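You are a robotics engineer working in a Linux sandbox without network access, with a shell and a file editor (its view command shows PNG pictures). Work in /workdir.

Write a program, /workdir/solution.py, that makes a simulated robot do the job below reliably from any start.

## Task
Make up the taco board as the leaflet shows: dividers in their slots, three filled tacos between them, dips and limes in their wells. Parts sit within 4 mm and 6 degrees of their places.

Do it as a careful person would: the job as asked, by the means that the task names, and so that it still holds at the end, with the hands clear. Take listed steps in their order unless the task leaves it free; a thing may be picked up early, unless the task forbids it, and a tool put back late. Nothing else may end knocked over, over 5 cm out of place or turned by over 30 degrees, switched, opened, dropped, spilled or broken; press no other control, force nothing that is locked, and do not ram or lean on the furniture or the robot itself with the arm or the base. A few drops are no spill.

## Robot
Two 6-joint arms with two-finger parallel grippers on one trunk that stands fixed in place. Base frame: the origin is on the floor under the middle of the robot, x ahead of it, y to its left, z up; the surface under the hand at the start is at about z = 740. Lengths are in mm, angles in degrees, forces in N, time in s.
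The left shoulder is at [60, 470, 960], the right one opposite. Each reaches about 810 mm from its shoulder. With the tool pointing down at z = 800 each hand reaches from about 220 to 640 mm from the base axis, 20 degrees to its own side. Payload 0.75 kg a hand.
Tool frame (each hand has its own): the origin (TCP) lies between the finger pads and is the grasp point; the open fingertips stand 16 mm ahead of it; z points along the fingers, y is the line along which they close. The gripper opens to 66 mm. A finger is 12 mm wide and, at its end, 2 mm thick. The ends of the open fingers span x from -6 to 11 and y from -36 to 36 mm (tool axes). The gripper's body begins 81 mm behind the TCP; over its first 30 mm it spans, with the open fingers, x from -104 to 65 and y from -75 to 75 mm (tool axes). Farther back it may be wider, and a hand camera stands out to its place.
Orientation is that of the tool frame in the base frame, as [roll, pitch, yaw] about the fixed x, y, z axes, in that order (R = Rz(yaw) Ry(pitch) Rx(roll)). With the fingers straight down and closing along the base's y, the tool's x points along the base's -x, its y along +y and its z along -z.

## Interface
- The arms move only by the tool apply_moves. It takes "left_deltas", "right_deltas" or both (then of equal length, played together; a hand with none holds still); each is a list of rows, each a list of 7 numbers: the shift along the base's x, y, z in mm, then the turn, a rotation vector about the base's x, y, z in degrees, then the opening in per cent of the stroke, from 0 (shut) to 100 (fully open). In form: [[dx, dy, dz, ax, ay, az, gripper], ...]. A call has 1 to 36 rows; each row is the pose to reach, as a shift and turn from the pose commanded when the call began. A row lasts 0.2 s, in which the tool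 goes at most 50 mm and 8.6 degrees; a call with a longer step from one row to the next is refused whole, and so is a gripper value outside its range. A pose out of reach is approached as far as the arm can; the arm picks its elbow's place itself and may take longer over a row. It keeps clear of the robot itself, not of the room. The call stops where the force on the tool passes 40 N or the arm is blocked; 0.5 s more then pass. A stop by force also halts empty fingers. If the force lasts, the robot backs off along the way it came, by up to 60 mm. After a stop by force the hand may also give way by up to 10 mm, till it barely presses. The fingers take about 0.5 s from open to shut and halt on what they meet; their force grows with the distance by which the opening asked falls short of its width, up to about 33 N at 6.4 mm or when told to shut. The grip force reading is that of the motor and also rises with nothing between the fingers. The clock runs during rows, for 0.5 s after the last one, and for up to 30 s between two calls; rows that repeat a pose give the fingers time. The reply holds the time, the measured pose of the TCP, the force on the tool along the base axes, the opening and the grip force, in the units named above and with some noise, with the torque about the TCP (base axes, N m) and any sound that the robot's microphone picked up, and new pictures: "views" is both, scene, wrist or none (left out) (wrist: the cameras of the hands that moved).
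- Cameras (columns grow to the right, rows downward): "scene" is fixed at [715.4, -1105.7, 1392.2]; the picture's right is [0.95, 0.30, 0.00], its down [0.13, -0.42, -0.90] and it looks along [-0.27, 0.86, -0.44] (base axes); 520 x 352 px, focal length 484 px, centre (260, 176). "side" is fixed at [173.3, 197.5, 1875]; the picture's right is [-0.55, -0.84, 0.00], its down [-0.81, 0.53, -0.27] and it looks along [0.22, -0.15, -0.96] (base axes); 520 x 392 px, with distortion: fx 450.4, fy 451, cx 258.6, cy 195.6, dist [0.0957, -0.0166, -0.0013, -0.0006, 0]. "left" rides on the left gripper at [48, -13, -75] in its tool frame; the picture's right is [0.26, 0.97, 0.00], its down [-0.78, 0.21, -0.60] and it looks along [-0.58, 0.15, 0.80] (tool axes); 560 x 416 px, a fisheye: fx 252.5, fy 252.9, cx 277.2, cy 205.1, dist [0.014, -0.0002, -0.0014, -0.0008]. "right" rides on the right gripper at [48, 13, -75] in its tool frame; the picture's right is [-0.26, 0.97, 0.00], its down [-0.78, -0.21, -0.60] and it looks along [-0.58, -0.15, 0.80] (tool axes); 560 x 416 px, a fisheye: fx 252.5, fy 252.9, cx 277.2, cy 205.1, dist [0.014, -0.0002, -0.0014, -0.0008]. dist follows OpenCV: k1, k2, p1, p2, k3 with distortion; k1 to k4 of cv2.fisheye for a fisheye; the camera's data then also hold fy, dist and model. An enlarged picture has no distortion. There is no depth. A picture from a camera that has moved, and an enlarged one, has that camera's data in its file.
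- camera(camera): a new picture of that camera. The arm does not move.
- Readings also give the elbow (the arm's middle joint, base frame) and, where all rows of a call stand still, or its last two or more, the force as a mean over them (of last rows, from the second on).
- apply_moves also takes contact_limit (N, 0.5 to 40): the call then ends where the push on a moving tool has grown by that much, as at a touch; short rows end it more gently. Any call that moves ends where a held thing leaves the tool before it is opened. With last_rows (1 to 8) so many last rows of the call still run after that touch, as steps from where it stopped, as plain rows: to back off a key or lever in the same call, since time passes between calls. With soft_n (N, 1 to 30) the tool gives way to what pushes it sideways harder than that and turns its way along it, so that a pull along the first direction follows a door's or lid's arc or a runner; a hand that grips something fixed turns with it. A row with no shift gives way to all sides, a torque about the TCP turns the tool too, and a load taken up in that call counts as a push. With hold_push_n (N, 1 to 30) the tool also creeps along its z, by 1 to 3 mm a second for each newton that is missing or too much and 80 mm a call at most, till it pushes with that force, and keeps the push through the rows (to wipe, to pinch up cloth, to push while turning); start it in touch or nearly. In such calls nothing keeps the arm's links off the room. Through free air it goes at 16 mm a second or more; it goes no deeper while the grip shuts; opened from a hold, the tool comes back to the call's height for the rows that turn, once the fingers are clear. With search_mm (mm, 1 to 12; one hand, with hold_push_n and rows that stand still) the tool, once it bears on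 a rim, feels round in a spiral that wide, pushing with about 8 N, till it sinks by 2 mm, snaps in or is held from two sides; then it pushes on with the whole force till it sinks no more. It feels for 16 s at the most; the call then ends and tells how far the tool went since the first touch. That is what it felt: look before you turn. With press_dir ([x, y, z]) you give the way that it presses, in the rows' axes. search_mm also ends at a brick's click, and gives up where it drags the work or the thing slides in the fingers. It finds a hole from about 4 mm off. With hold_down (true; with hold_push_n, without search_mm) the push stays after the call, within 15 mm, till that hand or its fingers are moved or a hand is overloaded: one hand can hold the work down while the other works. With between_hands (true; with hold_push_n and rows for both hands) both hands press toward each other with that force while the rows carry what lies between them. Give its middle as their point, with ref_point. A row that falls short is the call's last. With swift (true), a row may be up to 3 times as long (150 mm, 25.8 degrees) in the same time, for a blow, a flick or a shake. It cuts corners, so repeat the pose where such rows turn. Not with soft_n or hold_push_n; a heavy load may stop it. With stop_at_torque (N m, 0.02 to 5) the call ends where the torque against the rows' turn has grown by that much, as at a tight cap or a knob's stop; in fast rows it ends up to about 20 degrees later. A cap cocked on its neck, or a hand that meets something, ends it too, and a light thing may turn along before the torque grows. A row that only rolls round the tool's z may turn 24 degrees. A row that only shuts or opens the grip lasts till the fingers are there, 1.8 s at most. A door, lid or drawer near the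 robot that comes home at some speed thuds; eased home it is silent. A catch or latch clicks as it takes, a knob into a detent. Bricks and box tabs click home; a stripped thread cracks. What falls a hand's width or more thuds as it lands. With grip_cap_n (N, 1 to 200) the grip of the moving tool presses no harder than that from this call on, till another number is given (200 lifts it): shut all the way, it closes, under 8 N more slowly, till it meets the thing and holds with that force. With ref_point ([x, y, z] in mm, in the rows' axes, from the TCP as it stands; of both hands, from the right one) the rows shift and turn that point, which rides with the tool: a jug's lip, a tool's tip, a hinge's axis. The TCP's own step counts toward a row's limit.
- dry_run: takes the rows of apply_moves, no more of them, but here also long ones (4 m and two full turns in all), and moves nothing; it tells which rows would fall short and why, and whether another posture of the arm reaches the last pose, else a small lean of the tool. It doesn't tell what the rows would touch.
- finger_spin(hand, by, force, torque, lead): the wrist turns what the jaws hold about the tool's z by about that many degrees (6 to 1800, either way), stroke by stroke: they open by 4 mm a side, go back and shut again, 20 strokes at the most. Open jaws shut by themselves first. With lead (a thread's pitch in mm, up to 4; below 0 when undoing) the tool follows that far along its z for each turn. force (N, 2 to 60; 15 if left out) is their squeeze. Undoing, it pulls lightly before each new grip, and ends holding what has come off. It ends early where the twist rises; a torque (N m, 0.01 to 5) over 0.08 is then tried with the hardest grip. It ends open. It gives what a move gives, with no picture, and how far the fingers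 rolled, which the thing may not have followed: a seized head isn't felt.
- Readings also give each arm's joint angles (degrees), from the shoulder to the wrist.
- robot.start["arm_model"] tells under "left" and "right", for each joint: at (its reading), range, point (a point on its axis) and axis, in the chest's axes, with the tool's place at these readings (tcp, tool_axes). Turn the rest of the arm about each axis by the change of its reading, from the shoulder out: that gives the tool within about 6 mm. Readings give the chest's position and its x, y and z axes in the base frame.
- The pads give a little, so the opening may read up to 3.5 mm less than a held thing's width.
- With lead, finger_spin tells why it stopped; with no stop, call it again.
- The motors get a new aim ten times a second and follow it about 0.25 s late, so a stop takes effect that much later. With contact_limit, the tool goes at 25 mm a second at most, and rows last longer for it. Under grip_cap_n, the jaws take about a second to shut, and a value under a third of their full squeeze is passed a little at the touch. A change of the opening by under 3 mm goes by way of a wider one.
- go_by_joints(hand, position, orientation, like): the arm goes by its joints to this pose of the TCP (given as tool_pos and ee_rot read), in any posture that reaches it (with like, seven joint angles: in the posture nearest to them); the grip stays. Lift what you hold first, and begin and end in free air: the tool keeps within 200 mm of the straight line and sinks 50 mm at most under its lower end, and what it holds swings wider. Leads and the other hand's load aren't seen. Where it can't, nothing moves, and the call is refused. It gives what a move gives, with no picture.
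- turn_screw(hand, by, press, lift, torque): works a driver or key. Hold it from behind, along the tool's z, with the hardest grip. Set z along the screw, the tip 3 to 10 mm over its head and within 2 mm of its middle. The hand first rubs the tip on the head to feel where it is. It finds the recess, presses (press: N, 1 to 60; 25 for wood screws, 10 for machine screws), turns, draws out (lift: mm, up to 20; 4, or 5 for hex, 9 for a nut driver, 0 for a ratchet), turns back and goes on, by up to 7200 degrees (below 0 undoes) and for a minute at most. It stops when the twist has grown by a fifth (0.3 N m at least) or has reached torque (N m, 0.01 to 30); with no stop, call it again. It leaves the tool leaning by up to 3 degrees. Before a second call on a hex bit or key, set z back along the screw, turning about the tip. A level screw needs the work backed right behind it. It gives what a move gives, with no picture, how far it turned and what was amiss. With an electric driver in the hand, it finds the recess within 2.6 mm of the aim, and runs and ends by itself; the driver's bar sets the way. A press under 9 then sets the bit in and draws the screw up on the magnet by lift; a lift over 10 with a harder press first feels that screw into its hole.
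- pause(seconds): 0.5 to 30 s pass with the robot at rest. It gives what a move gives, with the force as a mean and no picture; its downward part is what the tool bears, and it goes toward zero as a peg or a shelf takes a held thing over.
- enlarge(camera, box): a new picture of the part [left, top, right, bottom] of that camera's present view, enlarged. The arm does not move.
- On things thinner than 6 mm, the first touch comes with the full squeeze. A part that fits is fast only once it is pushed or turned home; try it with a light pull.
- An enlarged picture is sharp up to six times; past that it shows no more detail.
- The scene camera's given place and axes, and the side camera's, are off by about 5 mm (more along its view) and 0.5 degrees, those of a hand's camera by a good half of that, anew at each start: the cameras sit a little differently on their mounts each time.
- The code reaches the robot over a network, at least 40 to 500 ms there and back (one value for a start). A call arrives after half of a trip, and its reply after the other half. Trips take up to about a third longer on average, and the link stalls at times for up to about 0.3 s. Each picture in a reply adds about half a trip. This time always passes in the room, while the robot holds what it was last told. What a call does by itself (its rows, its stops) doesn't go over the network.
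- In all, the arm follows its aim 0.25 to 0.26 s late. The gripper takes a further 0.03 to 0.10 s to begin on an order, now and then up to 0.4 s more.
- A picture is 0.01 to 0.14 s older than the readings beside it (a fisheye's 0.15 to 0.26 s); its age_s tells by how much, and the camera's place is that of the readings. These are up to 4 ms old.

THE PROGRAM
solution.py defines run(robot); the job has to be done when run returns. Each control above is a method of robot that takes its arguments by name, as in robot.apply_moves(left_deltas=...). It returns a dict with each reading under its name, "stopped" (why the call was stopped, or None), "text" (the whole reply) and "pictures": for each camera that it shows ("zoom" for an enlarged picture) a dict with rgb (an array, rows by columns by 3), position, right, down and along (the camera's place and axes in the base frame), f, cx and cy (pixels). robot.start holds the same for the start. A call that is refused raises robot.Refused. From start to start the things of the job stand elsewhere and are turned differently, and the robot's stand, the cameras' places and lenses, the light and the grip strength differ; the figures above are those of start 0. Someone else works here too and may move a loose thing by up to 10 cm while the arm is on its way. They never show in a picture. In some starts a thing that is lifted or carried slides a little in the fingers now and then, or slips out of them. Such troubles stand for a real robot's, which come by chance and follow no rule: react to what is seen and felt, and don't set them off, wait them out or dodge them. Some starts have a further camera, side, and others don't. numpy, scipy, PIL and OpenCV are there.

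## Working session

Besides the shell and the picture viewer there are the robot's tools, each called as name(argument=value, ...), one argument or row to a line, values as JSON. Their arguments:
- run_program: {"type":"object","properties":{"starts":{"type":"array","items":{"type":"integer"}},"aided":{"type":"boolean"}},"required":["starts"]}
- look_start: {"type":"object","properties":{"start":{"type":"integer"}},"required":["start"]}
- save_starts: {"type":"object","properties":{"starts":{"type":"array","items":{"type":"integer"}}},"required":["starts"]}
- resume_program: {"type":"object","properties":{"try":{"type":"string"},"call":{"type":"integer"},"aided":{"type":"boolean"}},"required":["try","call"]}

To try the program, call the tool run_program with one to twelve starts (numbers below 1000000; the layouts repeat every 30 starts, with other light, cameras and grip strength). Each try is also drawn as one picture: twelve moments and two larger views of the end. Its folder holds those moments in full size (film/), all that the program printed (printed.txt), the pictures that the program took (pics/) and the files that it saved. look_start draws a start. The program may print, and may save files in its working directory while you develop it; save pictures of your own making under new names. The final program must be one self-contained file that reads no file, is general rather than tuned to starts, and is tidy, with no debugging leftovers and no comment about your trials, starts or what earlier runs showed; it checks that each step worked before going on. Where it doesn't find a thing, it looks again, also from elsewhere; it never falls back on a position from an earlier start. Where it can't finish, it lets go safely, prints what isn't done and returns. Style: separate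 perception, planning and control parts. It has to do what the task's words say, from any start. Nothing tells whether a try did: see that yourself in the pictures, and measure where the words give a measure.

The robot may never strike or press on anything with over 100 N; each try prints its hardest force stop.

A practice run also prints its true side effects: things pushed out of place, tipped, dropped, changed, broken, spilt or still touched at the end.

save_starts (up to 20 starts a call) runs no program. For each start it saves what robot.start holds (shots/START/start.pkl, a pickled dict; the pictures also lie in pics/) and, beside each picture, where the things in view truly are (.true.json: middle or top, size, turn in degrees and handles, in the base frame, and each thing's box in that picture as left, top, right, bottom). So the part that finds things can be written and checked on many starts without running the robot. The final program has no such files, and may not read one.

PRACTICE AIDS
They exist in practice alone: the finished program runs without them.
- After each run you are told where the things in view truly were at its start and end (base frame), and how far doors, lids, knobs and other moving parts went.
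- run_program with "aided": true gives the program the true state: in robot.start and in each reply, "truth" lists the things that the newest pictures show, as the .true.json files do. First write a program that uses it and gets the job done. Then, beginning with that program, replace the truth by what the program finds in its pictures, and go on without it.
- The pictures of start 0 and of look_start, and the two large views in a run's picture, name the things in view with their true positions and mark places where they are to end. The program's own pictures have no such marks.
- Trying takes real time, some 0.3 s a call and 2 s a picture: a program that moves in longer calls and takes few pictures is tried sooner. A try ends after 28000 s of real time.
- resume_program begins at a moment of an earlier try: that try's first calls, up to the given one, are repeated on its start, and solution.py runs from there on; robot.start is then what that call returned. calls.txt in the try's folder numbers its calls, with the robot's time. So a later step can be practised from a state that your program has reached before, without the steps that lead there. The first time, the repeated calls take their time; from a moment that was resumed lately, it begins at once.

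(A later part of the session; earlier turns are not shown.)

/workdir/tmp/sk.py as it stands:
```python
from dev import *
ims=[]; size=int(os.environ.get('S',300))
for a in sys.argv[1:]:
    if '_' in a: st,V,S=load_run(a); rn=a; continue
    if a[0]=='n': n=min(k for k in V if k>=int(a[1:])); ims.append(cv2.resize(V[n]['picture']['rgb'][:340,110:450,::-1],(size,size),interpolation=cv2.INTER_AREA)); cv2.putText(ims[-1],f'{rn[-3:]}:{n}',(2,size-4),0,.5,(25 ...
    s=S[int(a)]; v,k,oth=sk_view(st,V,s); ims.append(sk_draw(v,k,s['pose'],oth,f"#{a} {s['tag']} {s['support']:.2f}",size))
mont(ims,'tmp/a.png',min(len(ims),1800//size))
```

```bash
cd /workdir; ls runs/040_*336/ ; ls runs/040_*336/pics | sed -n 60,90p; S=400 python3 tmp/sk.py '040_*336' 85 87 93 101 105 109; cat src/e_planning.py | sed -n 1,330p
```

```text
calls.txt
film
film.png
log.txt
pics
printed.txt
solution.py
views.pkl
056_left.png
058_left.json
058_left.png
060_left.json
060_left.png
064_left.json
064_left.png
066_left.json
066_left.png
069_left.json
069_left.png
071_left.json
071_left.png
073_left.json
073_left.png
077_left.json
077_left.png
078_left.json
078_left.png
082_left.json
082_left.png
083_left.json
083_left.png
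086_left.json
086_left.png
090_left.json
090_left.png
092_left.json
092_left.png
098_left.json
098_left.png


# =============================================================================
# Planning
# =============================================================================

@dataclass
class Grip:
    """How a kind is held: its width, the height of the point pinched, and how far the tips go past that."""

    width: float
    height: float
    depth: float
    offsets: tuple
    force: float


GRIPS = {
    DIVIDER: Grip(18.0, 29.0, 7.0, (0, -11, 11, -22, 22), 28.0),
    SHELL: Grip(51.0, 56.0, 10.0, (0,), 6.0),
    MEAT: Grip(25.0, 11.0, 6.0, (0, -16, 16, -32, 32), 10.0),
    CHEESE: Grip(24.0, 7.0, 3.0, (0, -14, 14, -28, 28), 8.0),
    TOMATO: Grip(25.0, 7.0, 3.0, (0,), 3.5),
    AVOCADO: Grip(25.0, 7.0, 3.0, (0,), 3.5),
    LIME: Grip(46.0, 25.0, 8.0, (0,), 6.0),
    CREAM: Grip(54.0, 25.0, 7.0, (0,), 14.0),
    SALSA: Grip(54.0, 25.0, 7.0, (0,), 14.0),
    UPENDED_DIVIDER: Grip(18.0, 45.0, 7.0, (0, -8, 8), 28.0),
    LYING_DIVIDER: Grip(44.0, 10.0, 5.0, (0, -11, 11, -22, 22), 28.0),
    UPENDED_MEAT: Grip(25.0, 66.0, 5.0, (-3, 3), 10.0),
    UPTURNED_LIME: Grip(46.0, 7.0, 3.0, (0,), 6.0),
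}
GRIPS |= {ON_SIDE[kind]: replace(GRIPS[kind], width=22.0 if kind is MEAT else 12.0, height=18.0) for kind in FILLINGS}
GOES_ALONG = {MEAT: 0.4, CHEESE: 0.9, TOMATO: 1.0, AVOCADO: 1.0}  # the share of a filling's slide that the other layers make
RELEASE_GAP = 3.5
TABLE_MARGIN = 29.0  # how far before the trays a part's middle is still safe from the table's edge
LEANS = (0, 8, 16, 24, 30, 36, 41, 46, 50, 54, 57, -8, -16, -24, -32, -40)
RECKLESS = 24.0  # the cost beyond which a move risks more harm than good
PRESS_LEANS = (0, 8, 16, 24, 30, 36, 40, 43, -8, -16, -24, -32, -40)  # leaning farther, a fingertip that presses down touches with its slippery flank


def finger_points():
    """Points on one finger, from its inner face outward."""
    depth, along, out = grid([0, 4, 8, 12, 17, 23, 30, 38, 47, 58, 70], [-1, 0, 1], [0, 1]).T
    return np.column_stack([along * np.minimum(6 + 0.36 * depth, 27.5),
                            np.where(out, np.minimum(2.5 + 0.42 * depth, 29), 0.085 * depth), depth])


FINGER = finger_points()
HAND_BODY = np.vstack([
    grid([-22, 24], [-76, -57, -38, 38, 57, 76], [90]), grid([-22, 24], [-76, 76], [120]),  # rail
    grid([-52], [-24, 0, 24], [86]), grid([-65], [-24, 0, 24], [98]),  # camera
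    grid([45, 80, 115], [-25, 0, 25], [114]), grid([128], [-25, 25], [140]),  # bracket
    grid([-40, 40], [-40, 40], [165, 205, 250]),  # wrist
])


def hand_points(opening, shut=STROKE):
    """Points on the hand, and on the way that its fingertips take as they close to that width."""
    tips = [FINGER[FINGER[:, Z] == 0] + [0, width / 2, 0] for width in np.arange(shut, opening - 3, 8)]
    finger = np.vstack([FINGER + [0, opening / 2, 0]] + tips)
    return np.vstack([finger, finger * [1, -1, 1], HAND_BODY])


def clearance(poses, points, things, floor=TABLE):
    """For each pose, the room that the points leave above or beside the things; less for points far out."""
    placed = apply(poses, points).reshape(-1, 3)
    x, y, z = placed.T.copy()
    gaps = np.minimum(z - floor, 30.0)
    for thing in things:
        corners = apply(thing.pose, thing.kind.shape.corners)
        low, high = corners.min(0) - 30, corners.max(0) + 30
        near = np.flatnonzero((z < high[Z]) & (x > low[X]) & (x < high[X]) & (y > low[Y]) & (y < high[Y]))
        if len(near):
            local = apply(inv(thing.pose), placed[near]).T
            for planes in thing.kind.shape.covers:
                gaps[near] = np.minimum(gaps[near], (planes[:, :3] @ local + planes[:, 3:]).max(0))
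    return (gaps.reshape(-1, len(points)) - np.clip(0.06 * (points[:, Z] - 30), 0, 6)).min(1)


def hand_room(arm, poses, points, things):
    """The hand's clearance as it truly stands, and from the robot's body as the robot reckons it from its orders."""
    joints = arm.joints_for(poses)
    orders = arm.forward(joints - arm.sag(joints))
    return np.minimum(clearance(poses, points, things), clearance(orders, points, ROBOT_BODY, floor=0.0) - 7)


def raised(arm, poses, rise):
    """The hand's poses lifted, and drawn toward the shoulder where the arm would fall short."""
    wrist = origin(poses) + HAND_LENGTH * poses[..., :3, Z] - arm.shoulder
    reach, radius = np.maximum(norm(wrist, axis=-1), 596.0), norm(wrist[..., :2], axis=-1)
    pull = np.minimum(np.sqrt(reach ** 2 - (wrist[..., Z] + rise) ** 2) / radius, 1) - 1
    return shift(wrist[..., X] * pull, wrist[..., Y] * pull, rise) @ poses


def hover(poses):
    """Where the hand waits to see what it is to grasp, or has just let go."""
    return shift(z=34.0) @ poses @ shift(z=32.0)


def strain(arm, poses, rise=34.0):
    """A cost for nearing the arm's limits on the way down to each pose."""
    slack = np.minimum(arm.slack(poses), arm.slack(shift(z=rise) @ poses))
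    return np.where(slack > 0, np.exp(-slack / 6) + (arm.joints_for(poses)[..., 5] / 200) ** 2, np.inf)


def overhang(points, things):
    """How far each point lies before the trays, or farther beside them than the table surely reaches."""
    corners = np.vstack([apply(thing.pose, thing.kind.shape.corners)[:, :2] for thing in things if thing.kind in FLOORS])
    bounds = hull_planes((corners[:, None] + grid([0, 300], [-125, 125])).reshape(-1, 2))
    return (points[..., :2] @ bounds[:, :2].T + bounds[:, 2]).max(-1)


def edge_cost(points, things):
    return np.maximum(overhang(points, things) / TABLE_MARGIN, 0) ** 2


def misgiving(part, poses):
    """A cost for coming to a part much as the hand did when it failed."""
    return sum(3 * np.exp(-(step_between(failure, poses) ** 2).sum(1) / 18 ** 2) for failure in part.failures)


@cache
def grasps(kind, askew=False):
    """The hand's poses in a part's frame as it comes and once it has squared the part, the widths to span, and costs."""
    grip, height = GRIPS[kind], kind.shape.size[Z]
    twists, rolls, lifts = (0,), (0,), (0, 5) if kind is MEAT else (0, 4) if kind.shape is CUP else (0,)
    if askew:
        twists += (-18, 18, -35, 35, -48, 48) if kind.period else ()
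        rolls += (-8, 8, -16, 16) + ((-25, 25) if kind.upright is DIVIDER else ())
        lifts = (3, 8) if kind is MEAT else lifts
    offset, flip, twist, roll, lift, lean = grid(grip.offsets, kind.flips, twists, rolls, lifts, LEANS).T
    pinch = shift(offset, 0, grip.height + lift + 2.5 * np.sin(np.radians(abs(lean))) + 0.12 * abs(roll)) @ turn(Z, flip)
    tips = turn(Y, -lean) @ shift(z=0.6 * lift * (kind.shape is CUP) - grip.depth)
    rolling = shift(-0.2 * twist * (kind.shape is SLICE))  # as a slice is squared, its round side rolls along the finger
    hands, spans = rolling @ pinch @ turn(Z, twist) @ turn(X, roll) @ tips, np.full(len(lean), grip.width)
    costs = (((lean - 5) / 32) ** 2 + (offset / 22) ** 2 + (twist / (12 if kind.shape is SLICE else 22)) ** 2
             + (roll / 8) ** 2 + (lift / 5) ** 2)
    if askew and kind.period:
        x, y, z = np.moveaxis(apply(inv(hands), prism(kind.shape.points[::3, :2], height - 1, height - 6)), -1, 0)
        between = (z > 0) & (abs(x) < 6 + 0.36 * z)
        low, high = np.where(between, y, 0).min(1), np.where(between, y, 0).max(1)
        hands, spans = hands @ shift(y=(low + high) / 2), np.maximum(2 * np.ceil((high - low) / 2), grip.width)
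    usable = (spans <= STROKE - 5) & (spans * np.cos(np.radians(twist)) > grip.width - 1)
    return hands[usable], (pinch @ tips)[usable], spans[usable], costs[usable]


def symmetries(kind):
    return turn(Z, np.arange(0, 360, kind.period or 15))


def pick_costs(arm, part, hands, spans, others):
    """For hand poses in the part's frame: the cost of picking it up so, and the opening to come with."""
    poses = part.pose @ hands
    base = strain(arm, poses) + misgiving(part, poses)
    costs, openings = np.full(len(poses), np.inf), np.zeros(len(poses))
    for width, gap in itertools.product(np.unique(spans), (7.0, 4.5, 2.5)):
        index, opening = np.flatnonzero(np.isfinite(base) & (spans == width)), min(width + 2 * gap, STROKE)
        room = np.minimum(hand_room(arm, poses[index], hand_points(opening, width), others),
                          hand_room(arm, hover(poses[index]), hand_points(STROKE), others) - 3)
        cost = base[index] + np.where(room > -3, 0.4 * np.maximum(3.5 - room, 0) ** 2, np.inf) + 40 / (opening - width) ** 2
        openings[index] = np.where(cost < costs[index], opening, openings[index])
        costs[index] = np.minimum(cost, costs[index])
    return costs, openings


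def release_rise(kind, poses, others):
    """How far above each pose the fingers must stay, as they do not fit down into a shell."""
    rises, points = np.zeros(len(poses)), hand_points(GRIPS[kind].width + RELEASE_GAP)
    most, room = (56.0, 1.8) if kind in FILLINGS else (4.0, 0.8)
    for step in most / 2 ** np.arange(1, 7):
        rises += step * (clearance(shift(z=rises + step) @ poses, points, others) < room)
    return np.where(rises < 0.98 * most, rises, np.inf)


def place_costs(arm, kind, poses, others):
    costs = strain(arm, poses, 65.0 if kind in FILLINGS else 45.0)
    index = np.flatnonzero(np.isfinite(costs))
    rises = release_rise(kind, poses[index], others)
    room = clearance(shift(z=np.minimum(rises, 99)) @ poses[index], HAND_BODY, others)
    costs[index] += rises / 20 + (np.maximum(10 - room, 0) / 6) ** 2
    return costs


@dataclass
class Move:
    """The hand's pose in a part's frame to take it and to hold it, and where the part is to stand.

    The manner is to carry the part, to drag it under the fingertips, or to shove it a little by its sides.
    A final move ends in the part's place.
    """

    cost: float
    arm: ArmModel
    part: Thing
    grasp: np.ndarray
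    hold: np.ndarray
    opening: float
    goal: np.ndarray
    final: bool
    manner: str = "carry"


def cheapest(moves):
    return min(moves, key=lambda move: move.cost)


class Options:
    """For each of a set of grasps, the cheapest way for one arm to pick a part up with it."""

    def __init__(self, arm, part, others, askew=False):
        self.arm, self.part = arm, part
        self.hands, self.holds, spans, own_costs = grasps(part.kind, askew)
        turns = symmetries(part.kind)
        costs, openings = (values.reshape(len(turns), -1) for values in pick_costs(
            arm, part, (turns[:, None] @ self.hands).reshape(-1, 4, 4), np.tile(spans, len(turns)), others))
        risks = 7 * edge_cost(origin(part.pose), others) * ~np.isclose(self.hands, self.holds).all((1, 2)) if askew else 0.0
        self.costs, self.turns = costs.min(0) + own_costs + risks, turns[costs.argmin(0)]
        self.openings = np.choose(costs.argmin(0), openings)

    def move(self, further_costs, goals, final):
        best = np.argmin(self.costs + further_costs)
        spin = self.turns[best]
        return Move((self.costs + further_costs)[best], self.arm, self.part, spin @ self.hands[best],
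                    spin @ self.holds[best], self.openings[best], goals[best] @ inv(spin), final)


def tipping_ways(hands):
    """For each grasp, the way of a quarter turn that leaves the hand leaning about as far the other way, or 0."""
    leans = -np.degrees(np.arcsin(hands[:, X, Z]))
    return (leans > 44) * 1 - (leans < -34)


def endings(arm, kind, goal, others):
    """For each plain grasp, the cost of setting the part in its place, or of righting it, and the turn in which to."""
    hands = grasps(kind)[0]
    if kind in TOPPLED:
        return np.where((tipping_ways(hands) == 0) & (kind in TURNABLE), np.inf, 5.0), np.broadcast_to(goal, hands.shape)
    goals = goal @ symmetries(kind)
    costs = place_costs(arm, kind, (goals[:, None] @ hands).reshape(-1, 4, 4), others).reshape(len(goals), -1)
    return costs.min(0), goals[costs.argmin(0)]


def resting_spots(kind, things, bare):
    """Poses on the board, the trays and the bare table where a part can stand for a while, well clear of all else."""
    turns = turn(Z, np.arange(0, kind.period or 1, 30))
    body = np.vstack([kind.shape.points[::4], [0, 0, 0]]) * [1, 1, 0] + [0, 0, 16]
    body = np.vstack([body, body * [0.5, 0.5, 1]])

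    def every_way(points):
        return (shift(*points.T)[:, None] @ turns).reshape(-1, 4, 4)

    def clear(poses, obstacles):
        return poses[clearance(poses, body, [Thing(thing.kind, shift(z=40) @ thing.pose) for thing in obstacles]) > 12]

    spots = [] if kind.upright is DIVIDER else [clear(every_way(bare), things)]
    for floor in (thing for thing in things if thing.kind in FLOORS):
        half = floor.kind.shape.size[:2] / 2
        pitch, margin = (12, 3) if floor.kind is BOARD else (24, 16)
        local = every_way(grid(*[np.arange(-limit, limit, pitch) for limit in half], [FLOORS[floor.kind]]))
        foot = apply(local, prism(kind.shape.footprint, 0))[..., :2]
        fits = (abs(foot) < half - margin).all((1, 2))
        if floor.kind is BOARD:
            core = (foot + foot.mean(1, keepdims=True)) / 2
            for hole in HOLES:
                fits &= ~(abs(core - hole.mean(0)) < np.ptp(hole, axis=0) / 2 + 3).all(2).any(1)
        spots.append(clear(floor.pose @ local[fits], [thing for thing in things if thing.kind not in FLOORS]))
    return np.vstack(spots)


def relays(part, finishes, spots, others, askew):
    """Moves to resting spots from which an arm can take the part on to its place, rather not at the table's edge."""
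    kind, turns = part.kind, symmetries(part.kind)
    hands, *_, own_costs = grasps(kind)

    def reach_costs(arm, poses, costs):
        few = np.argsort(costs)[:12]
        return (strain(arm, spots[:, None, None] @ turns[:, None] @ poses[few]) + costs[few]).min((1, 2))

    starts = [Options(arm, part, others, askew) for arm in finishes]
    risks = 1.5 * np.exp((origin(spots)[:, X].min(initial=np.inf) - origin(spots)[:, X]) / 40)
    bounds = (risks + np.min([reach_costs(start.arm, start.holds, start.costs) for start in starts], 0)
              + np.min([reach_costs(arm, hands, own_costs + costs) for arm, (costs, _) in finishes.items()], 0))
    moves = []
    for index in np.argsort(bounds)[:60]:
        if bounds[index] + 0.8 >= min((move.cost for move in moves), default=np.inf):
            break
        resting = Thing(kind, spots[index])
        onward = risks[index] + min(Options(arm, resting, others).move(*finishes[arm], True).cost for arm in finishes)
        for start in starts:
            few = np.argsort(start.costs)[:12]
            costs = np.full((len(turns), len(start.holds)), np.inf)
            costs[:, few] = pick_costs(start.arm, resting, (turns[:, None] @ start.holds[few]).reshape(-1, 4, 4),
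                                       GRIPS[kind].width, others)[0].reshape(len(turns), -1)
            moves.append(start.move(costs.min(0) + onward, resting.pose @ turns[costs.argmin(0)], False))
    return moves


def rightings(part, finishes, spots, others):
    """Moves that give a toppled part a quarter turn about the closing line and stand it on a resting spot."""
    kind, righted = part.kind, part.kind.righted
    spots = (spots[:, None] @ symmetries(righted)).reshape(-1, 4, 4)
    for arm in finishes:
        start = Options(arm, part, others)
        ways = tipping_ways(start.holds)
        for grasp in [index for index in np.argsort(start.costs) if ways[index] and np.isfinite(start.costs[index])][:4]:
            goals = spots @ kind.tipped(ways[grasp])
            costs = press_costs(arm, goals @ start.holds[grasp], STROKE, others, 5.0 if kind is UPENDED_MEAT else 10.0)
            for index in np.argsort(costs)[:60:10]:
                resting = Thing(righted, spots[index])
                onward = min(Options(other, resting, others).move(*finishes[other], True).cost for other in finishes)
                further = np.where(np.arange(len(ways)) == grasp, 2 * costs[index] + min(onward, 20) / 3, np.inf)
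                yield start.move(further, [goals[index]] * len(ways), False)


def presses(kind, levers=(0,), asides=(0, -6, 6), twists=range(0, 360, 15)):
    """The hand's poses in a part's frame with the fingertips on its top, and their costs."""
    twist, lean, aside, lever = grid(twists, PRESS_LEANS, asides, levers).T
    hands = (shift(lever, aside, kind.shape.size[Z] + 1.2 * (kind is MEAT)) @ turn(Z, twist) @ turn(Y, -lean)
             @ shift(6 * np.sign(lean) + lean / 20))
    return hands, (lean / 45) ** 2 + (lean > 40) * 0.5 + abs(aside) / 5 + abs(lever - levers[0]) / 25


def press_costs(arm, poses, opening, others, room=3.0):
    """The cost of touching down at each pose, where the hand would like to have that much room."""
    costs = strain(arm, poses, 4 * room) / 2
    index = np.flatnonzero(np.isfinite(costs))
    costs[index] += 9 * np.maximum(1 - hand_room(arm, poses[index], hand_points(opening), others) / room, 0) ** 2
    return costs
```

View /workdir/tmp/a.png

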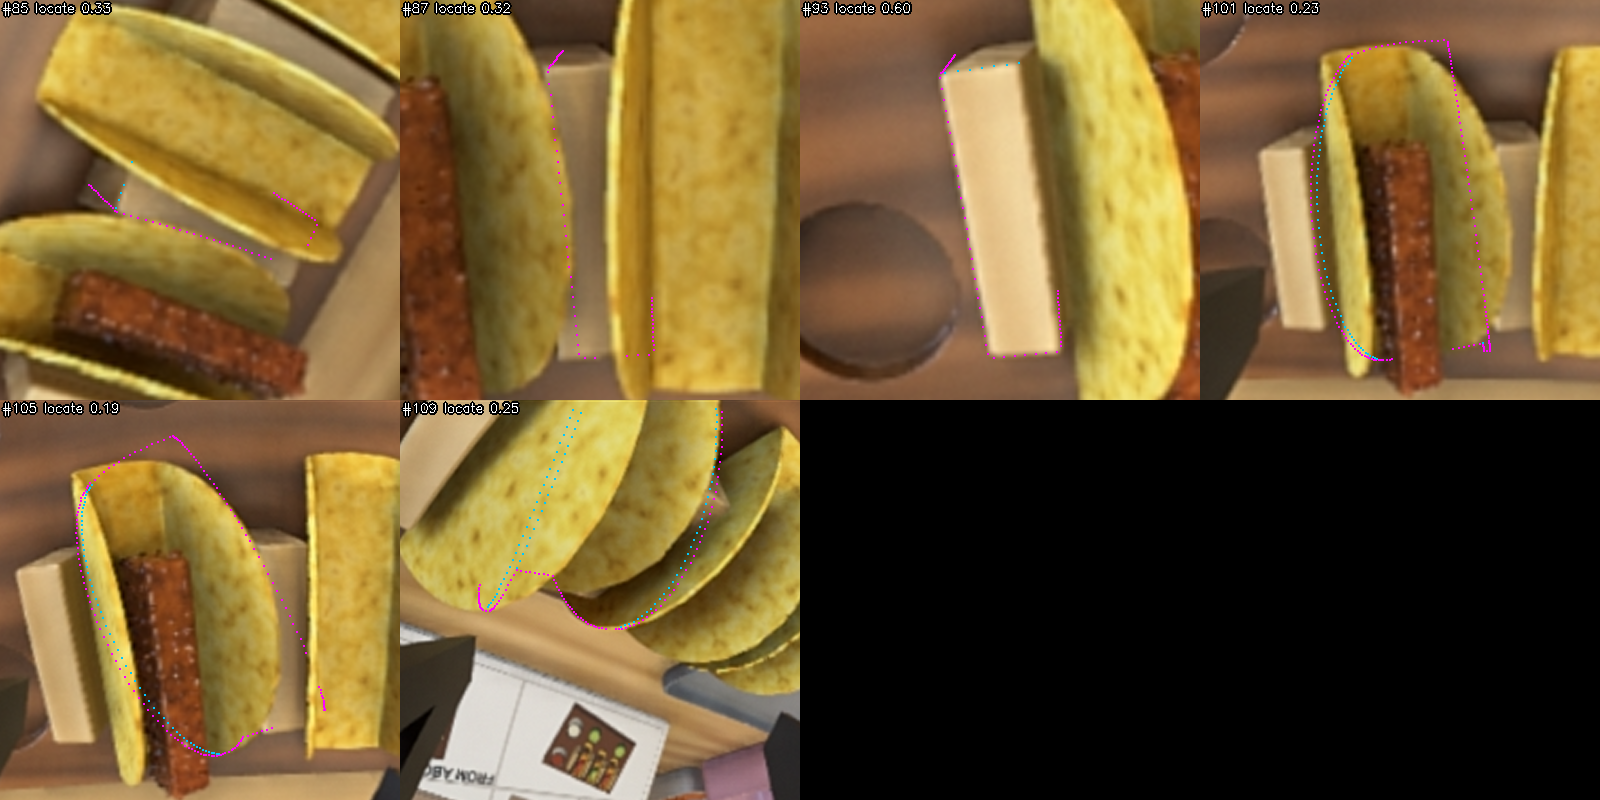

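```bash
cd /workdir; X='settle\|tray\|board board\|fallen\|gauged\|near' W=150 tmp/lg.sh '040_*348' 140 260 | head -150; sed -n 330,536p src/e_planning.py
```

```text
141 #97 locate meat [-0.1 0 0.1 0 0 -0.6] 0.36 0.52 1.0
142 at grasp [0.6 -0.6 -0.5] [-0.2 -0.1 0.2]
143 gripped 24.6 [-1.9 0.5 -3.3]
144 !! stopped in row 20 (left hand): the held thing left the tool; the commanded pose is now the measured one
145 opened 8.0 [0.1 -0.5 0.4]
146 PRINT Looking again: the meat slipped out of the fingers.
153 #99 locate divider [-0.6 0.1 0 0 0 -0.1] 0.92 0.5 0.37
153 REVIEW divider [0.4 0.2 -0.1 0 ]
153 #101 locate divider [-1.4 -0.9 0 0 0 0.3] 0.62 0.35 0.47
153 REVIEW divider [-1.1 -1.3 -0.1 0.2]
153 #103 locate divider [-0.4 1.8 0 0 0 0.1] 0.75 0.38 0.49
153 REVIEW divider [-0.4 2.1 -0.2 -0.1]
153 #105 locate divider [-0.3 -0.1 0 0 0 -1.1] 0.81 0.55 0.34
153 REVIEW divider [-0.4 -0.7 0 -0.7]
153 #107 locate shell [-0.5 -2.2 0 0 0 -1.5] 0.42 0.37 1.0
153 REVIEW shell [0 -3.1 -0.3 -1.6]
153 #109 locate shell [-0.2 1.9 0.1 0 0 -1.2] 0.45 0.78 1.0
153 REVIEW shell [0.6 1.7 -0.3 -1.2]
153 #111 locate shell [0.6 6.1 -0.1 0 0 -0.8] 0.39 0.51 0.76
153 #113 locate shell [0.7 -0.3 0 0 0 -0.4] 0.46 0.53 0.73
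154 #115 locate shell [-0.9 0.3 -0.2 0 0 -0.1] 0.53 0.55 0.96
154 PRINT Looking again: a shell is no longer in its place.
154 REVIEW shell [1.1 6.3 -0.3 -0.8]
154 move shell left shove-final 5.54 60.0 [499.3 70.3 763.9] [498.1 64.1 763.9] [0 0 -8.] [1.4 0 46.4]
155 #117 locate shell [-0.1 0 -0.5 0.1 0 -0.2] 0.53 0.54 0.96
157 #118 locate shell [0.2 0.5 -1.2 0 0 -0.1] 0.57 0.55 0.9
158 at grasp [-0.7 0.1 2.1] [-0.1 0 0.1]
159 gripped 48.5 [-2.9 1.4 -2.5]
164 opened 58.8 [0.2 -0.5 0.2]
165 #120 locate shell [-1.8 0.6 -0.4 0 0 0.8] 0.55 0.48 0.96
165 #122 locate shell [-0.2 0 -0.3 0 0 0 ] 0.58 0.55 0.95
165 RESULT shell [-2. 1.1 -0.7 0.7]
165 move shell left shove-final 0.74 60.0 [496.3 65.3 763.9] [498.3 64.1 763.9] [0 0 -16.] [2.8 0 47.1]
166 #124 locate shell [-0.1 0.4 -0.3 0 0 0.1] 0.54 0.58 0.86
168 #125 locate shell [-0.4 -0.2 -1. 0 0 -0.3] 0.53 0.59 0.81
169 at grasp [-0.8 0.4 0 ] [0 0.1 0 ]
170 gripped 48.8 [-1.7 1.7 -2.6]
173 opened 58.5 [0.2 -0.8 0.9]
174 #127 locate shell [1.2 -1.8 -0.6 0 0 0.5] 0.55 0.57 0.86
174 #129 locate shell [0 0 -0.6 0 0 0 ] 0.55 0.57 0.86
174 RESULT shell [1.2 -2. -0.8 0.4]
175 move meat right carry 6.93 44.0 [651.3 -210.5 740 ] [379.4 119.6 764.6] [-18. -8. -30.] [2.4 -2.2 11.2]
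176 #131 locate meat [3.2 2. -0.2 0 0 -1. ] 0.41 0.81 1.0
176 PRINT Looking again: the meat stands otherwise than expected.
176 move meat right carry 7.38 44.0 [648.4 -208. 740 ] [379.4 119.6 764.6] [-18. -8. -24.] [-14. -1.8 10.6]
177 #133 locate meat [-0.3 0 0 0 0 0.4] 0.42 0.83 1.0
179 #134 locate meat [1.3 -1. 0 0 0 -0.2] 0.37 0.74 0.76
181 at grasp [1.5 -0.6 1.4] [-0.4 0.2 0.2]
182 gripped 26.1 [-0.3 -1.9 -1.2]
183 carried [0.8 0.7 0.4] 24.5
183 #135 held-slid meat [-0.5 0.5 2.9 0 0.1 0.9] 0.44 0.52 0.64
185 opened 34.3 [-0.6 0.6 1.9]
186 #136 locate meat [-0.2 0.3 0.2 0 0 0.1] 0.35 0.65 1.0
187 move meat left carry-final 2.53 39.0 [379.2 119.5 764.6] [498.8 133.5 767.5] [180 0 -8.] [-0.8 0 5.4]
188 #138 locate meat [-1.3 1.1 0.3 0 0 -0.5] 0.46 0.81 1.0
190 #139 locate meat [-0.7 0.3 -0.1 0 0 0.1] 0.38 0.73 1.0
192 at grasp [-1. 0.4 0.1] [-0.2 0.1 0.2]
193 gripped 24.2 [-0.1 -2.1 -0.8]
194 carried [0.5 0.1 0.8] 24.2
194 #140 held meat [0 0.5 -0.5 0 -0.2 0.1] 0.52 0.83 0.76
194 #142 locate shell [-0.1 1.2 -0.7 0 0 0.8] 0.61 0.36 0.41
195 #143 held meat [-0.1 0 0 0 -0.4 0.1] 0.43 0.87 0.78
195 #145 locate shell [-0.1 -0.6 -1.2 0 0 -0.4] 0.65 0.33 0.45
196 above [0.1 0 -0.2] [-0.1 -0.1 0.2] drop 44.62
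197 opened 28.6 [-0.2 -0.9 1.7]
198 #147 locate shell [0.5 0.5 -0.5 0 0 0.6] 0.57 0.47 0.99
198 #148 locate meat [-0.4 -0.8 0.1 0 0 -0.3] 0.69 0.29 1.0
198 RESULT meat [0.3 0.5 -0.2 -0.4]
198 move meat left drag-final 0.34 0.0 [483.1 62.7 767. ] [498.2 63.5 767. ] [0 0 -8.] [6.3 0 20.9]
199 #149 locate meat [0.9 -1.8 -0.1 0 0 -0.8] 0.59 0.28 1.0
201 #151 locate shell [0 0.2 -0.7 0 0 -0.1] 0.53 0.46 0.98
202 touch [-0.6 0.7 1.4] way [14. 2.4 0 ] 0.0
203 pressed [-0.2 0.3 1.3]
204 dragged [-2.7 -1.3 -0.1] 1.14
205 dragged [-0.4 -1.6 -0.1] 1.14
206 dragged [0 -0.9 0.1] 1.33
206 opened 0.1 [0 0 0.]
207 #153 locate shell [14.1 -0.9 -0.8 0 0 -0.2] 0.6 0.51 0.96
207 #154 locate meat [1.1 -2.3 0 0 0 -0.4] 0.61 0.33 1.0
207 PRINT Looking again: a shell is no longer in its place.
207 move shell left shove-final 0.57 65.0 [513.5 61.9 763.8] [498.2 64.5 763.8] [0 0 -16.] [2.8 0 47.1]
208 #156 locate shell [-0.1 0.1 -0.6 0 0 0.1] 0.57 0.59 0.85
210 #157 locate shell [-0.1 0.1 -1.1 0 0 -0.3] 0.54 0.62 0.79
212 at grasp [0 0.8 1.3] [0.1 -0.2 0.1]
213 gripped 48.5 [-1. 2.4 -3.6]
215 opened 59.3 [-0.4 -0.6 2. ]
216 #159 locate shell [0.6 0.2 -0.2 0 0 1.2] 0.58 0.61 0.81
216 #161 locate shell [0.1 0.1 -0.2 0 0 0.1] 0.56 0.59 0.86
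216 RESULT shell [0.6 0.2 -1.2 1.2]
216 move meat left drag-final 0.33 0.0 [484.6 63.7 766.7] [498.1 64.6 766.7] [0 0 -8.] [6.3 0 20.9]
217 #162 locate meat [-0.4 -0.6 0.1 0 0 -0.7] 0.61 0.31 1.0
219 #164 locate shell [-0.2 0.2 -0.4 0 0 -0.2] 0.56 0.47 1.0
220 touch [-0.6 -0.8 1.5] way [13.5 1.4 0 ] -0.0
221 pressed [-0.3 -1.2 1.4]
222 dragged [-2. -0.1 0 ] 1.36
223 dragged [-1.3 -0.4 0 ] 1.36
224 dragged [-0.3 -0.5 0.1] 1.46
224 opened 0.2 [0 0 0.]
225 #166 locate shell [13. 0.4 -0.3 0 0 -0.1] 0.58 0.47 1.0
225 #167 locate meat [0.6 -1.2 0.2 0 0 -0.2] 0.62 0.33 1.0
225 PRINT Looking again: a shell is no longer in its place.
225 move shell left shove-final 0.77 60.0 [511.6 65.4 763.2] [498.3 64.4 763.2] [0 0 -8.] [1.4 0 46.4]
226 #169 locate shell [0.1 0 -0.2 0 0 0.1] 0.56 0.5 0.98
228 #170 locate shell [0 -0.1 -0.2 0 0 -0.1] 0.56 0.54 0.89
229 at grasp [-0.9 0.6 -0.3] [0.1 0.1 0.3]
230 gripped 47.9 [-2.5 1.2 -4.3]
232 opened 58.9 [-0.7 -0.3 1. ]
233 #172 locate shell [-0.2 0.2 0.1 0 0 0.4] 0.54 0.46 1.0
233 #174 locate shell [0 0 0.1 0 0 0 ] 0.54 0.46 1.0
233 RESULT shell [0.2 -0.1 -1.4 0.4]
233 move meat left drag-final 0.39 0.0 [485.1 62.4 766.6] [498.1 64.3 766.6] [0 0 -8.] [6.3 0 20.9]
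234 #175 locate meat [0.2 0.1 0.2 0 0 0 ] 0.67 0.32 1.0
236 #177 locate shell [0 0.1 -0.2 0 0 0 ] 0.59 0.49 1.0
237 touch [1.3 -1.4 2.6] way [12.5 1.9 0 ] -0.0
238 pressed [1.5 -1.5 1.4]
239 dragged [-3.2 -1.2 0.1] 1.52
240 dragged [-1.4 -1.2 0.2] 1.62
241 dragged [-0.5 -1.2 0.2] 1.62
242 dragged [0.6 -0.9 0.1] 1.51
242 opened 0.0 [0 0 0.]
243 #179 locate shell [9.7 0.6 -0.2 0 0 0 ] 0.6 0.46 1.0
243 #180 locate meat [0.5 -1. 0.2 0 0 -0.2] 0.6 0.33 1.0
243 RESULT meat [-4.8 -1.2 -0.8 0.4]
243 move meat left drag-final 0.35 0.0 [498.4 63.4 766.6] [502.9 64.4 766.6] [0 0 -16.] [6.5 0 21.9]
244 #181 locate meat [0 0 0.4 0 0 0.1] 0.58 0.32 1.0
246 #183 locate shell [0 0.3 0 0 0 0 ] 0.59 0.49 0.94
247 touch [0.8 -0.4 2.5] way [4.5 1. 0 ] 0.0
248 pressed [1.5 -1.4 1.7]
249 dragged [-2. -0.9 0.2] 1.95
250 dragged [-1.4 -1.3 0.2] 1.93
251 dragged [-0.9 -1. 0.2] 1.95
252 dragged [0.2 -1.3 0 ] 1.8
252 opened 0.1 [0 0 0.]
253 #185 locate shell [4.6 -1.4 0 0.1 0 -0.2] 0.59 0.49 0.93
253 #186 locate meat [1.3 -2.1 0.3 0 0 -0.3] 0.55 0.37 1.0
253 RESULT meat [-1.1 -2.2 -0.6 0.1]
254 move cheese right carry 3.37 38.0 [426.8 -236.8 744. ] [438.7 -0.9 764.3] [0 0 -8.] [-13.6 0 4.4]
255 #189 locate cheese [-0.4 -0.3 1. 0 0 -0.1] 0.62 0.82 1.0
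257 #190 locate cheese [0.5 0.2 1.1 0 0 0 ] 0.69 0.74 1.0
258 at grasp [-0.5 -0.7 -1.2] [-0.1 0.5 0.1]
259 gripped 23.6 [-1. -0.5 -1.8]


def slides_to(arm, part, goals, others, hands, costs, opening=0.0, final=False):
    """For each goal, the best of these presses to slide a part there under the fingertips."""
    starts = part.pose @ hands
    tipping = edge_cost(origin(starts), others)
    costs = costs + misgiving(part, starts) + press_costs(arm, starts, opening, others) + 2 * (tipping - tipping.min())
    few = np.argsort(costs)[:120]
    for goal in goals:
        halfway = nudged(part.pose, step_between(part.pose, goal) / 2)
        totals = costs[few] + sum(press_costs(arm, pose @ hands[few], opening, others) for pose in (halfway, goal))
        hand = hands[few[totals.argmin()]]
        yield Move(totals.min(), arm, part, hand, hand, opening, goal, final, "drag")


def nudge_goal(part, place, scene):
    """Where to drag a filling so that it and the layers that go along with it share the error, and where to press it.

    A filling that lies askew is swung about one end instead.
    """
    x, y, _, yaw = scene.error(part, place)
    if abs(yaw) > 4.0:
        end = np.copysign(part.kind.shape.size[X] / 2, -y * yaw) * np.sign(part.pose[:3, X] @ scene.board.pose[:3, X])
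        return part.pose @ shift(end) @ turn(Z, -np.clip(0.6 * yaw, -5, 5)) @ shift(-end), -0.6 * end
    layers = scene.layers(place)
    errors = np.array([[x, y]] + [scene.error(layer, own)[:2] for own, layer in layers.items()])
    shares = np.array([[1.0]] + [[GOES_ALONG[layer.kind]] for layer in layers.values()])
    ways = grid(*[np.arange(-20, 20.1, 0.5)] * 2)
    way = ways[np.argmin((norm(errors + shares * ways[:, None], axis=2) ** 4).sum(1) + 0.3 * norm(ways, axis=1))]
    return shift(*scene.board.pose[:2, :2] @ way) @ part.pose, 0.0


def slides(part, bearings, others):
    """Poses to which a part can slide in a line, farthest first; straight away from the robot, it may push fillings."""
    waist = part.kind.shape.points[::3] * [1, 1, 0] + [0, 0, 6]
    for bearing in bearings:
        poses = shift(*np.outer(turn(Z, bearing)[:2, X], np.arange(0, 391 if bearing else 61, 10))) @ part.pose
        room = clearance(poses, waist, [thing for thing in others
                                        if thing.kind is not BEAM and (bearing or thing.kind not in FILLINGS)])
        outside, aside = overhang(origin(poses), others), abs(origin(poses)[:, Y])
        free = (room >= min(room[0] - 1, 5)) & (outside < max(outside[0] + 3, TABLE_MARGIN)) & (aside < max(aside[0] + 10, 500))
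        yield from poses[np.minimum.accumulate(free)][:1:-3]


def drags(arms, part, others):
    """Drags after which a part can be picked up better than now, at once or after one more away from the robot."""
    def pick_cost(pose):
        return min(Options(arm, Thing(part.kind, pose), others, True).costs.min() for arm in arms)

    def way_cost(end):
        return norm(end - origin(part.pose)) / (35 if part.kind.shape is SLICE else 80) + edge_cost(end, others)

    nearest = min((thing for thing in others if thing.kind in FLOORS), key=lambda thing: norm(thing.middle - part.middle))
    ends = list(slides(part, np.append(np.arange(0, 360, 30), heading(nearest.pose) + np.arange(0, 360, 90)), others))
    ways = presses(part.kind, part.kind.shape.size[X] * np.array([0] if part.kind.shape is SLICE else [0, -0.33, 0.33, -0.41, 0.41]))
    offers = [(move.cost + way_cost(origin(move.goal)), move)
              for move in map(cheapest, zip(*[slides_to(arm, part, ends, others, *ways, opening=8.0) for arm in arms]))
              if move.cost < 9 + np.sum(misgiving(part, (part.pose @ move.grasp)[None]))]
    moves, present = [], pick_cost(part.pose)
    for cost, move in sorted(offers, key=lambda offer: offer[0]):
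        if moves and cost > cheapest(moves).cost - 0.5:
            break
        onward = min(pick_cost(move.goal), pick_cost(next(slides(Thing(part.kind, move.goal), [0], others), move.goal)) + 3)
        if onward < present - 1.5:
            moves.append(replace(move, cost=cost + onward))
    return moves


def topples(arms, part, others):
    """Drags by one upper edge of a filling that has fallen on its side, to lay it flat."""
    for arm, side in itertools.product(arms, (-1, 1)):
        hands, costs = presses(part.kind, asides=[0.2 * part.kind.shape.size[Y] * side], twists=(0, 180))
        move = next(slides_to(arm, part, [part.pose @ shift(y=22 * side)], others, hands, costs))
        flat = grounded(move.goal, others)
        room = clearance(flat[None], part.kind.righted.shape.points, others)[0]
        yield replace(move, cost=move.cost + min(max(-room, 0), 12), goal=flat)


def shove(arm, shell, place, scene):
    """The move that shifts a shell by its sides, so that it and its fillings share what error is left."""
    offsets = np.array([origin(part.pose) - origin(shell.pose) for part in [shell, *scene.layers(place).values()]])
    x, y, _ = origin(scene.goal(place)) - (offsets.min(0) + offsets.max(0)) / 2
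    goal = shift(x, y, origin(shell.pose)[Z]) @ turn(Z, heading(shell.pose) - scene.error(shell, place)[3])
    options = Options(arm, shell, scene.things(shell))
    return replace(options.move(0.0, options.turns, True), goal=goal, manner="shove")


class Planner:
    """Chooses the next move toward filling a place."""

    def __init__(self, arms, scene):
        self.arms, self.scene = arms, scene

    def next_move(self, place):
        """Set right or clear away what lies on the place, or else fetch a part; None if no move is found."""
        scene = self.scene
        ghost = Thing(place.kind, scene.goal(place))
        for part in sorted(scene.loose, key=lambda part: -part.top):
            if not place.sunk and scene.sits(part, place, 20):
                return self._set_right(part, place)
            if overlap(part, ghost) > 0:
                own = next(other for other in [place] + scene.places
                           if other.kind is part.kind.upright and other not in scene.placed)
                return self._fetch([part], own, [] if own is place else [ghost])
        parts = [part for part in scene.loose if part.kind.upright is place.kind]
        return (self._fetch([part for part in parts if part.kind in TOPPLED], place, [])
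                or self._fetch([part for part in parts if part.kind not in TOPPLED], place, []))

    def _set_right(self, part, place):
        """The best move for a shell or filling that is nearly in its place."""
        scene = self.scene
        if part.kind is SHELL:
            best = cheapest(shove(arm, part, place, scene) for arm in self.arms)
        else:
            goal, lever = nudge_goal(part, place, scene)
            best = cheapest(next(slides_to(arm, part, [goal], scene.things(part), *presses(part.kind, [lever]), final=True))
                            for arm in self.arms)
        return best if best.cost < 2 * RECKLESS else None

    def _finishes(self, kind, place, others):
        return {arm: endings(arm, kind, self.scene.goal(place), others) for arm in self.arms}

    def _moves(self, stage, part, place, others):
        kind, bare = part.kind, self.scene.bare
        if kind not in GRIPS:
            return []
        if stage == "drag":
            return drags(self.arms, part, others) if kind in (*FILLINGS, LYING_DIVIDER) else []
        if stage != "direct":
            return relays(part, self._finishes(kind, place, others), resting_spots(kind, others, bare), others, stage == "askew")
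        if kind in TURNABLE:
            return rightings(part, self._finishes(kind.righted, place, others), resting_spots(kind.righted, others, bare), others)
        if kind in TOPPLED:
            return topples(self.arms, part, others)
        return [Options(arm, part, others).move(*finish, True) for arm, finish in self._finishes(kind, place, others).items()]

    def _fetch(self, parts, place, kept_clear):
        """The best move that brings one of the parts nearer to the place, and into it unless another is to be kept clear."""
        def effort(move):
            return move.cost + (0.0 if move.final else 2.5 if move.manner == "carry" else 6.0)

        moves, stages = [], [("direct", 7.0), ("relay", 10.0), ("askew", 11.0), ("drag", 11.0)]
        for stage, enough in stages[1:] if kept_clear else stages:
            for part in parts:
                moves += self._moves(stage, part, place, self.scene.things(part) + kept_clear)
            best = min(moves, key=effort, default=None)
            if best and effort(best) < enough:
                return best
        return min((move for move in moves if move.cost < RECKLESS), key=effort, default=None)


def eased(length, speed):
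    """Fractions of a way, one for each row, that start and end gently."""
    rows = int(np.ceil(max(2, 1.7 * length / speed, 1.8 * length ** (1 / 3))))
    time = np.arange(1, rows + 1) / rows
    return time ** 3 * (10 - 15 * time + 6 * time ** 2)


def straight(start, end, speed=14.0):
    step = step_between(start, end)
    return np.array([nudged(start, part * step) for part in eased(max(norm(step[:3]), 4 * norm(step[3:])), speed)])


def swing(arm, stations, speed):
    """A path by the joints from the first pose to the last that passes near those between."""
    def way(joints):
        steps = step_between(arm.hand(joints[:-1]), arm.hand(joints[1:]))
        return np.append(0, np.cumsum(np.maximum(norm(steps[:, :3], axis=1), 5.6 * norm(steps[:, 3:], axis=1)) + 1e-6))

    def along(lengths):
        return np.column_stack([np.interp(lengths, marks, column) for column in dense.T])

    corners = arm.joints_for(np.array(stations))
    dense = np.vstack([np.linspace(a, b, 8) for a, b in zip(corners, corners[1:])])
    marks = way(dense)
    lengths = eased(marks[-1], speed) * marks[-1]
    blend = np.minimum(np.minimum(lengths, marks[-1] - lengths), 25.0)
    return arm.hand((along(lengths - blend) + along(lengths) + along(lengths + blend)) / 3)


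def route(arm, start, end, points, things, speed):
    """The lowest path on which the points that ride with the hand keep clear of the things."""
    heights = np.array([origin(start)[Z], origin(end)[Z]])
    needed = min(14.0, clearance(np.array([start, end]), points, things).min() - 1.5)
    paths = []
    for rise in (0, 15, 30, 45, 60, 80, 100, 130, 170, 220):
        lifts = np.maximum(heights.min() + rise - heights, 0)
        stations = [start, raised(arm, start, lifts[0]), raised(arm, end, lifts[1]), end]
        paths.append((clearance(swing(arm, stations, 15.0), points, things).min(), -rise, stations))
        if paths[-1][0] >= needed:
            break
    return swing(arm, max(paths)[2], speed)


def vantage(arm, target, aside=0.0, back=0.0, height=1220.0, spin=20.0):
    """A pose within the robot's width that points the fingers at the target, with the wrist that high, aside and back."""
    offset = target[:2] - arm.shoulder[:2]
    bearing = np.degrees(np.arctan2(offset[1], offset[0])) + aside * arm.sign
    radius = np.clip(norm(offset) - back, 200.0, np.sqrt(585.0 ** 2 - (height - arm.shoulder[Z]) ** 2))
    wrist = origin(shift(*arm.shoulder[:2], height) @ turn(Z, bearing) @ shift(radius))
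    up = unit(wrist - target)
    left = unit(np.cross(up, turn(Z, bearing)[:3, X]))
    pose = shift(*wrist)
    pose[:3, :3] = np.transpose([np.cross(left, up), left, up])
    pose = pose @ turn(Z, spin * arm.sign) @ shift(z=-HAND_LENGTH)
    juts_out = (arm.sign * apply(pose, hand_points(STROKE))[:, Y]).max() > BEAM.shape.size[Y] / 2
    return vantage(arm, target, aside - 4, back, height, spin) if juts_out and aside > -60 else pose
```

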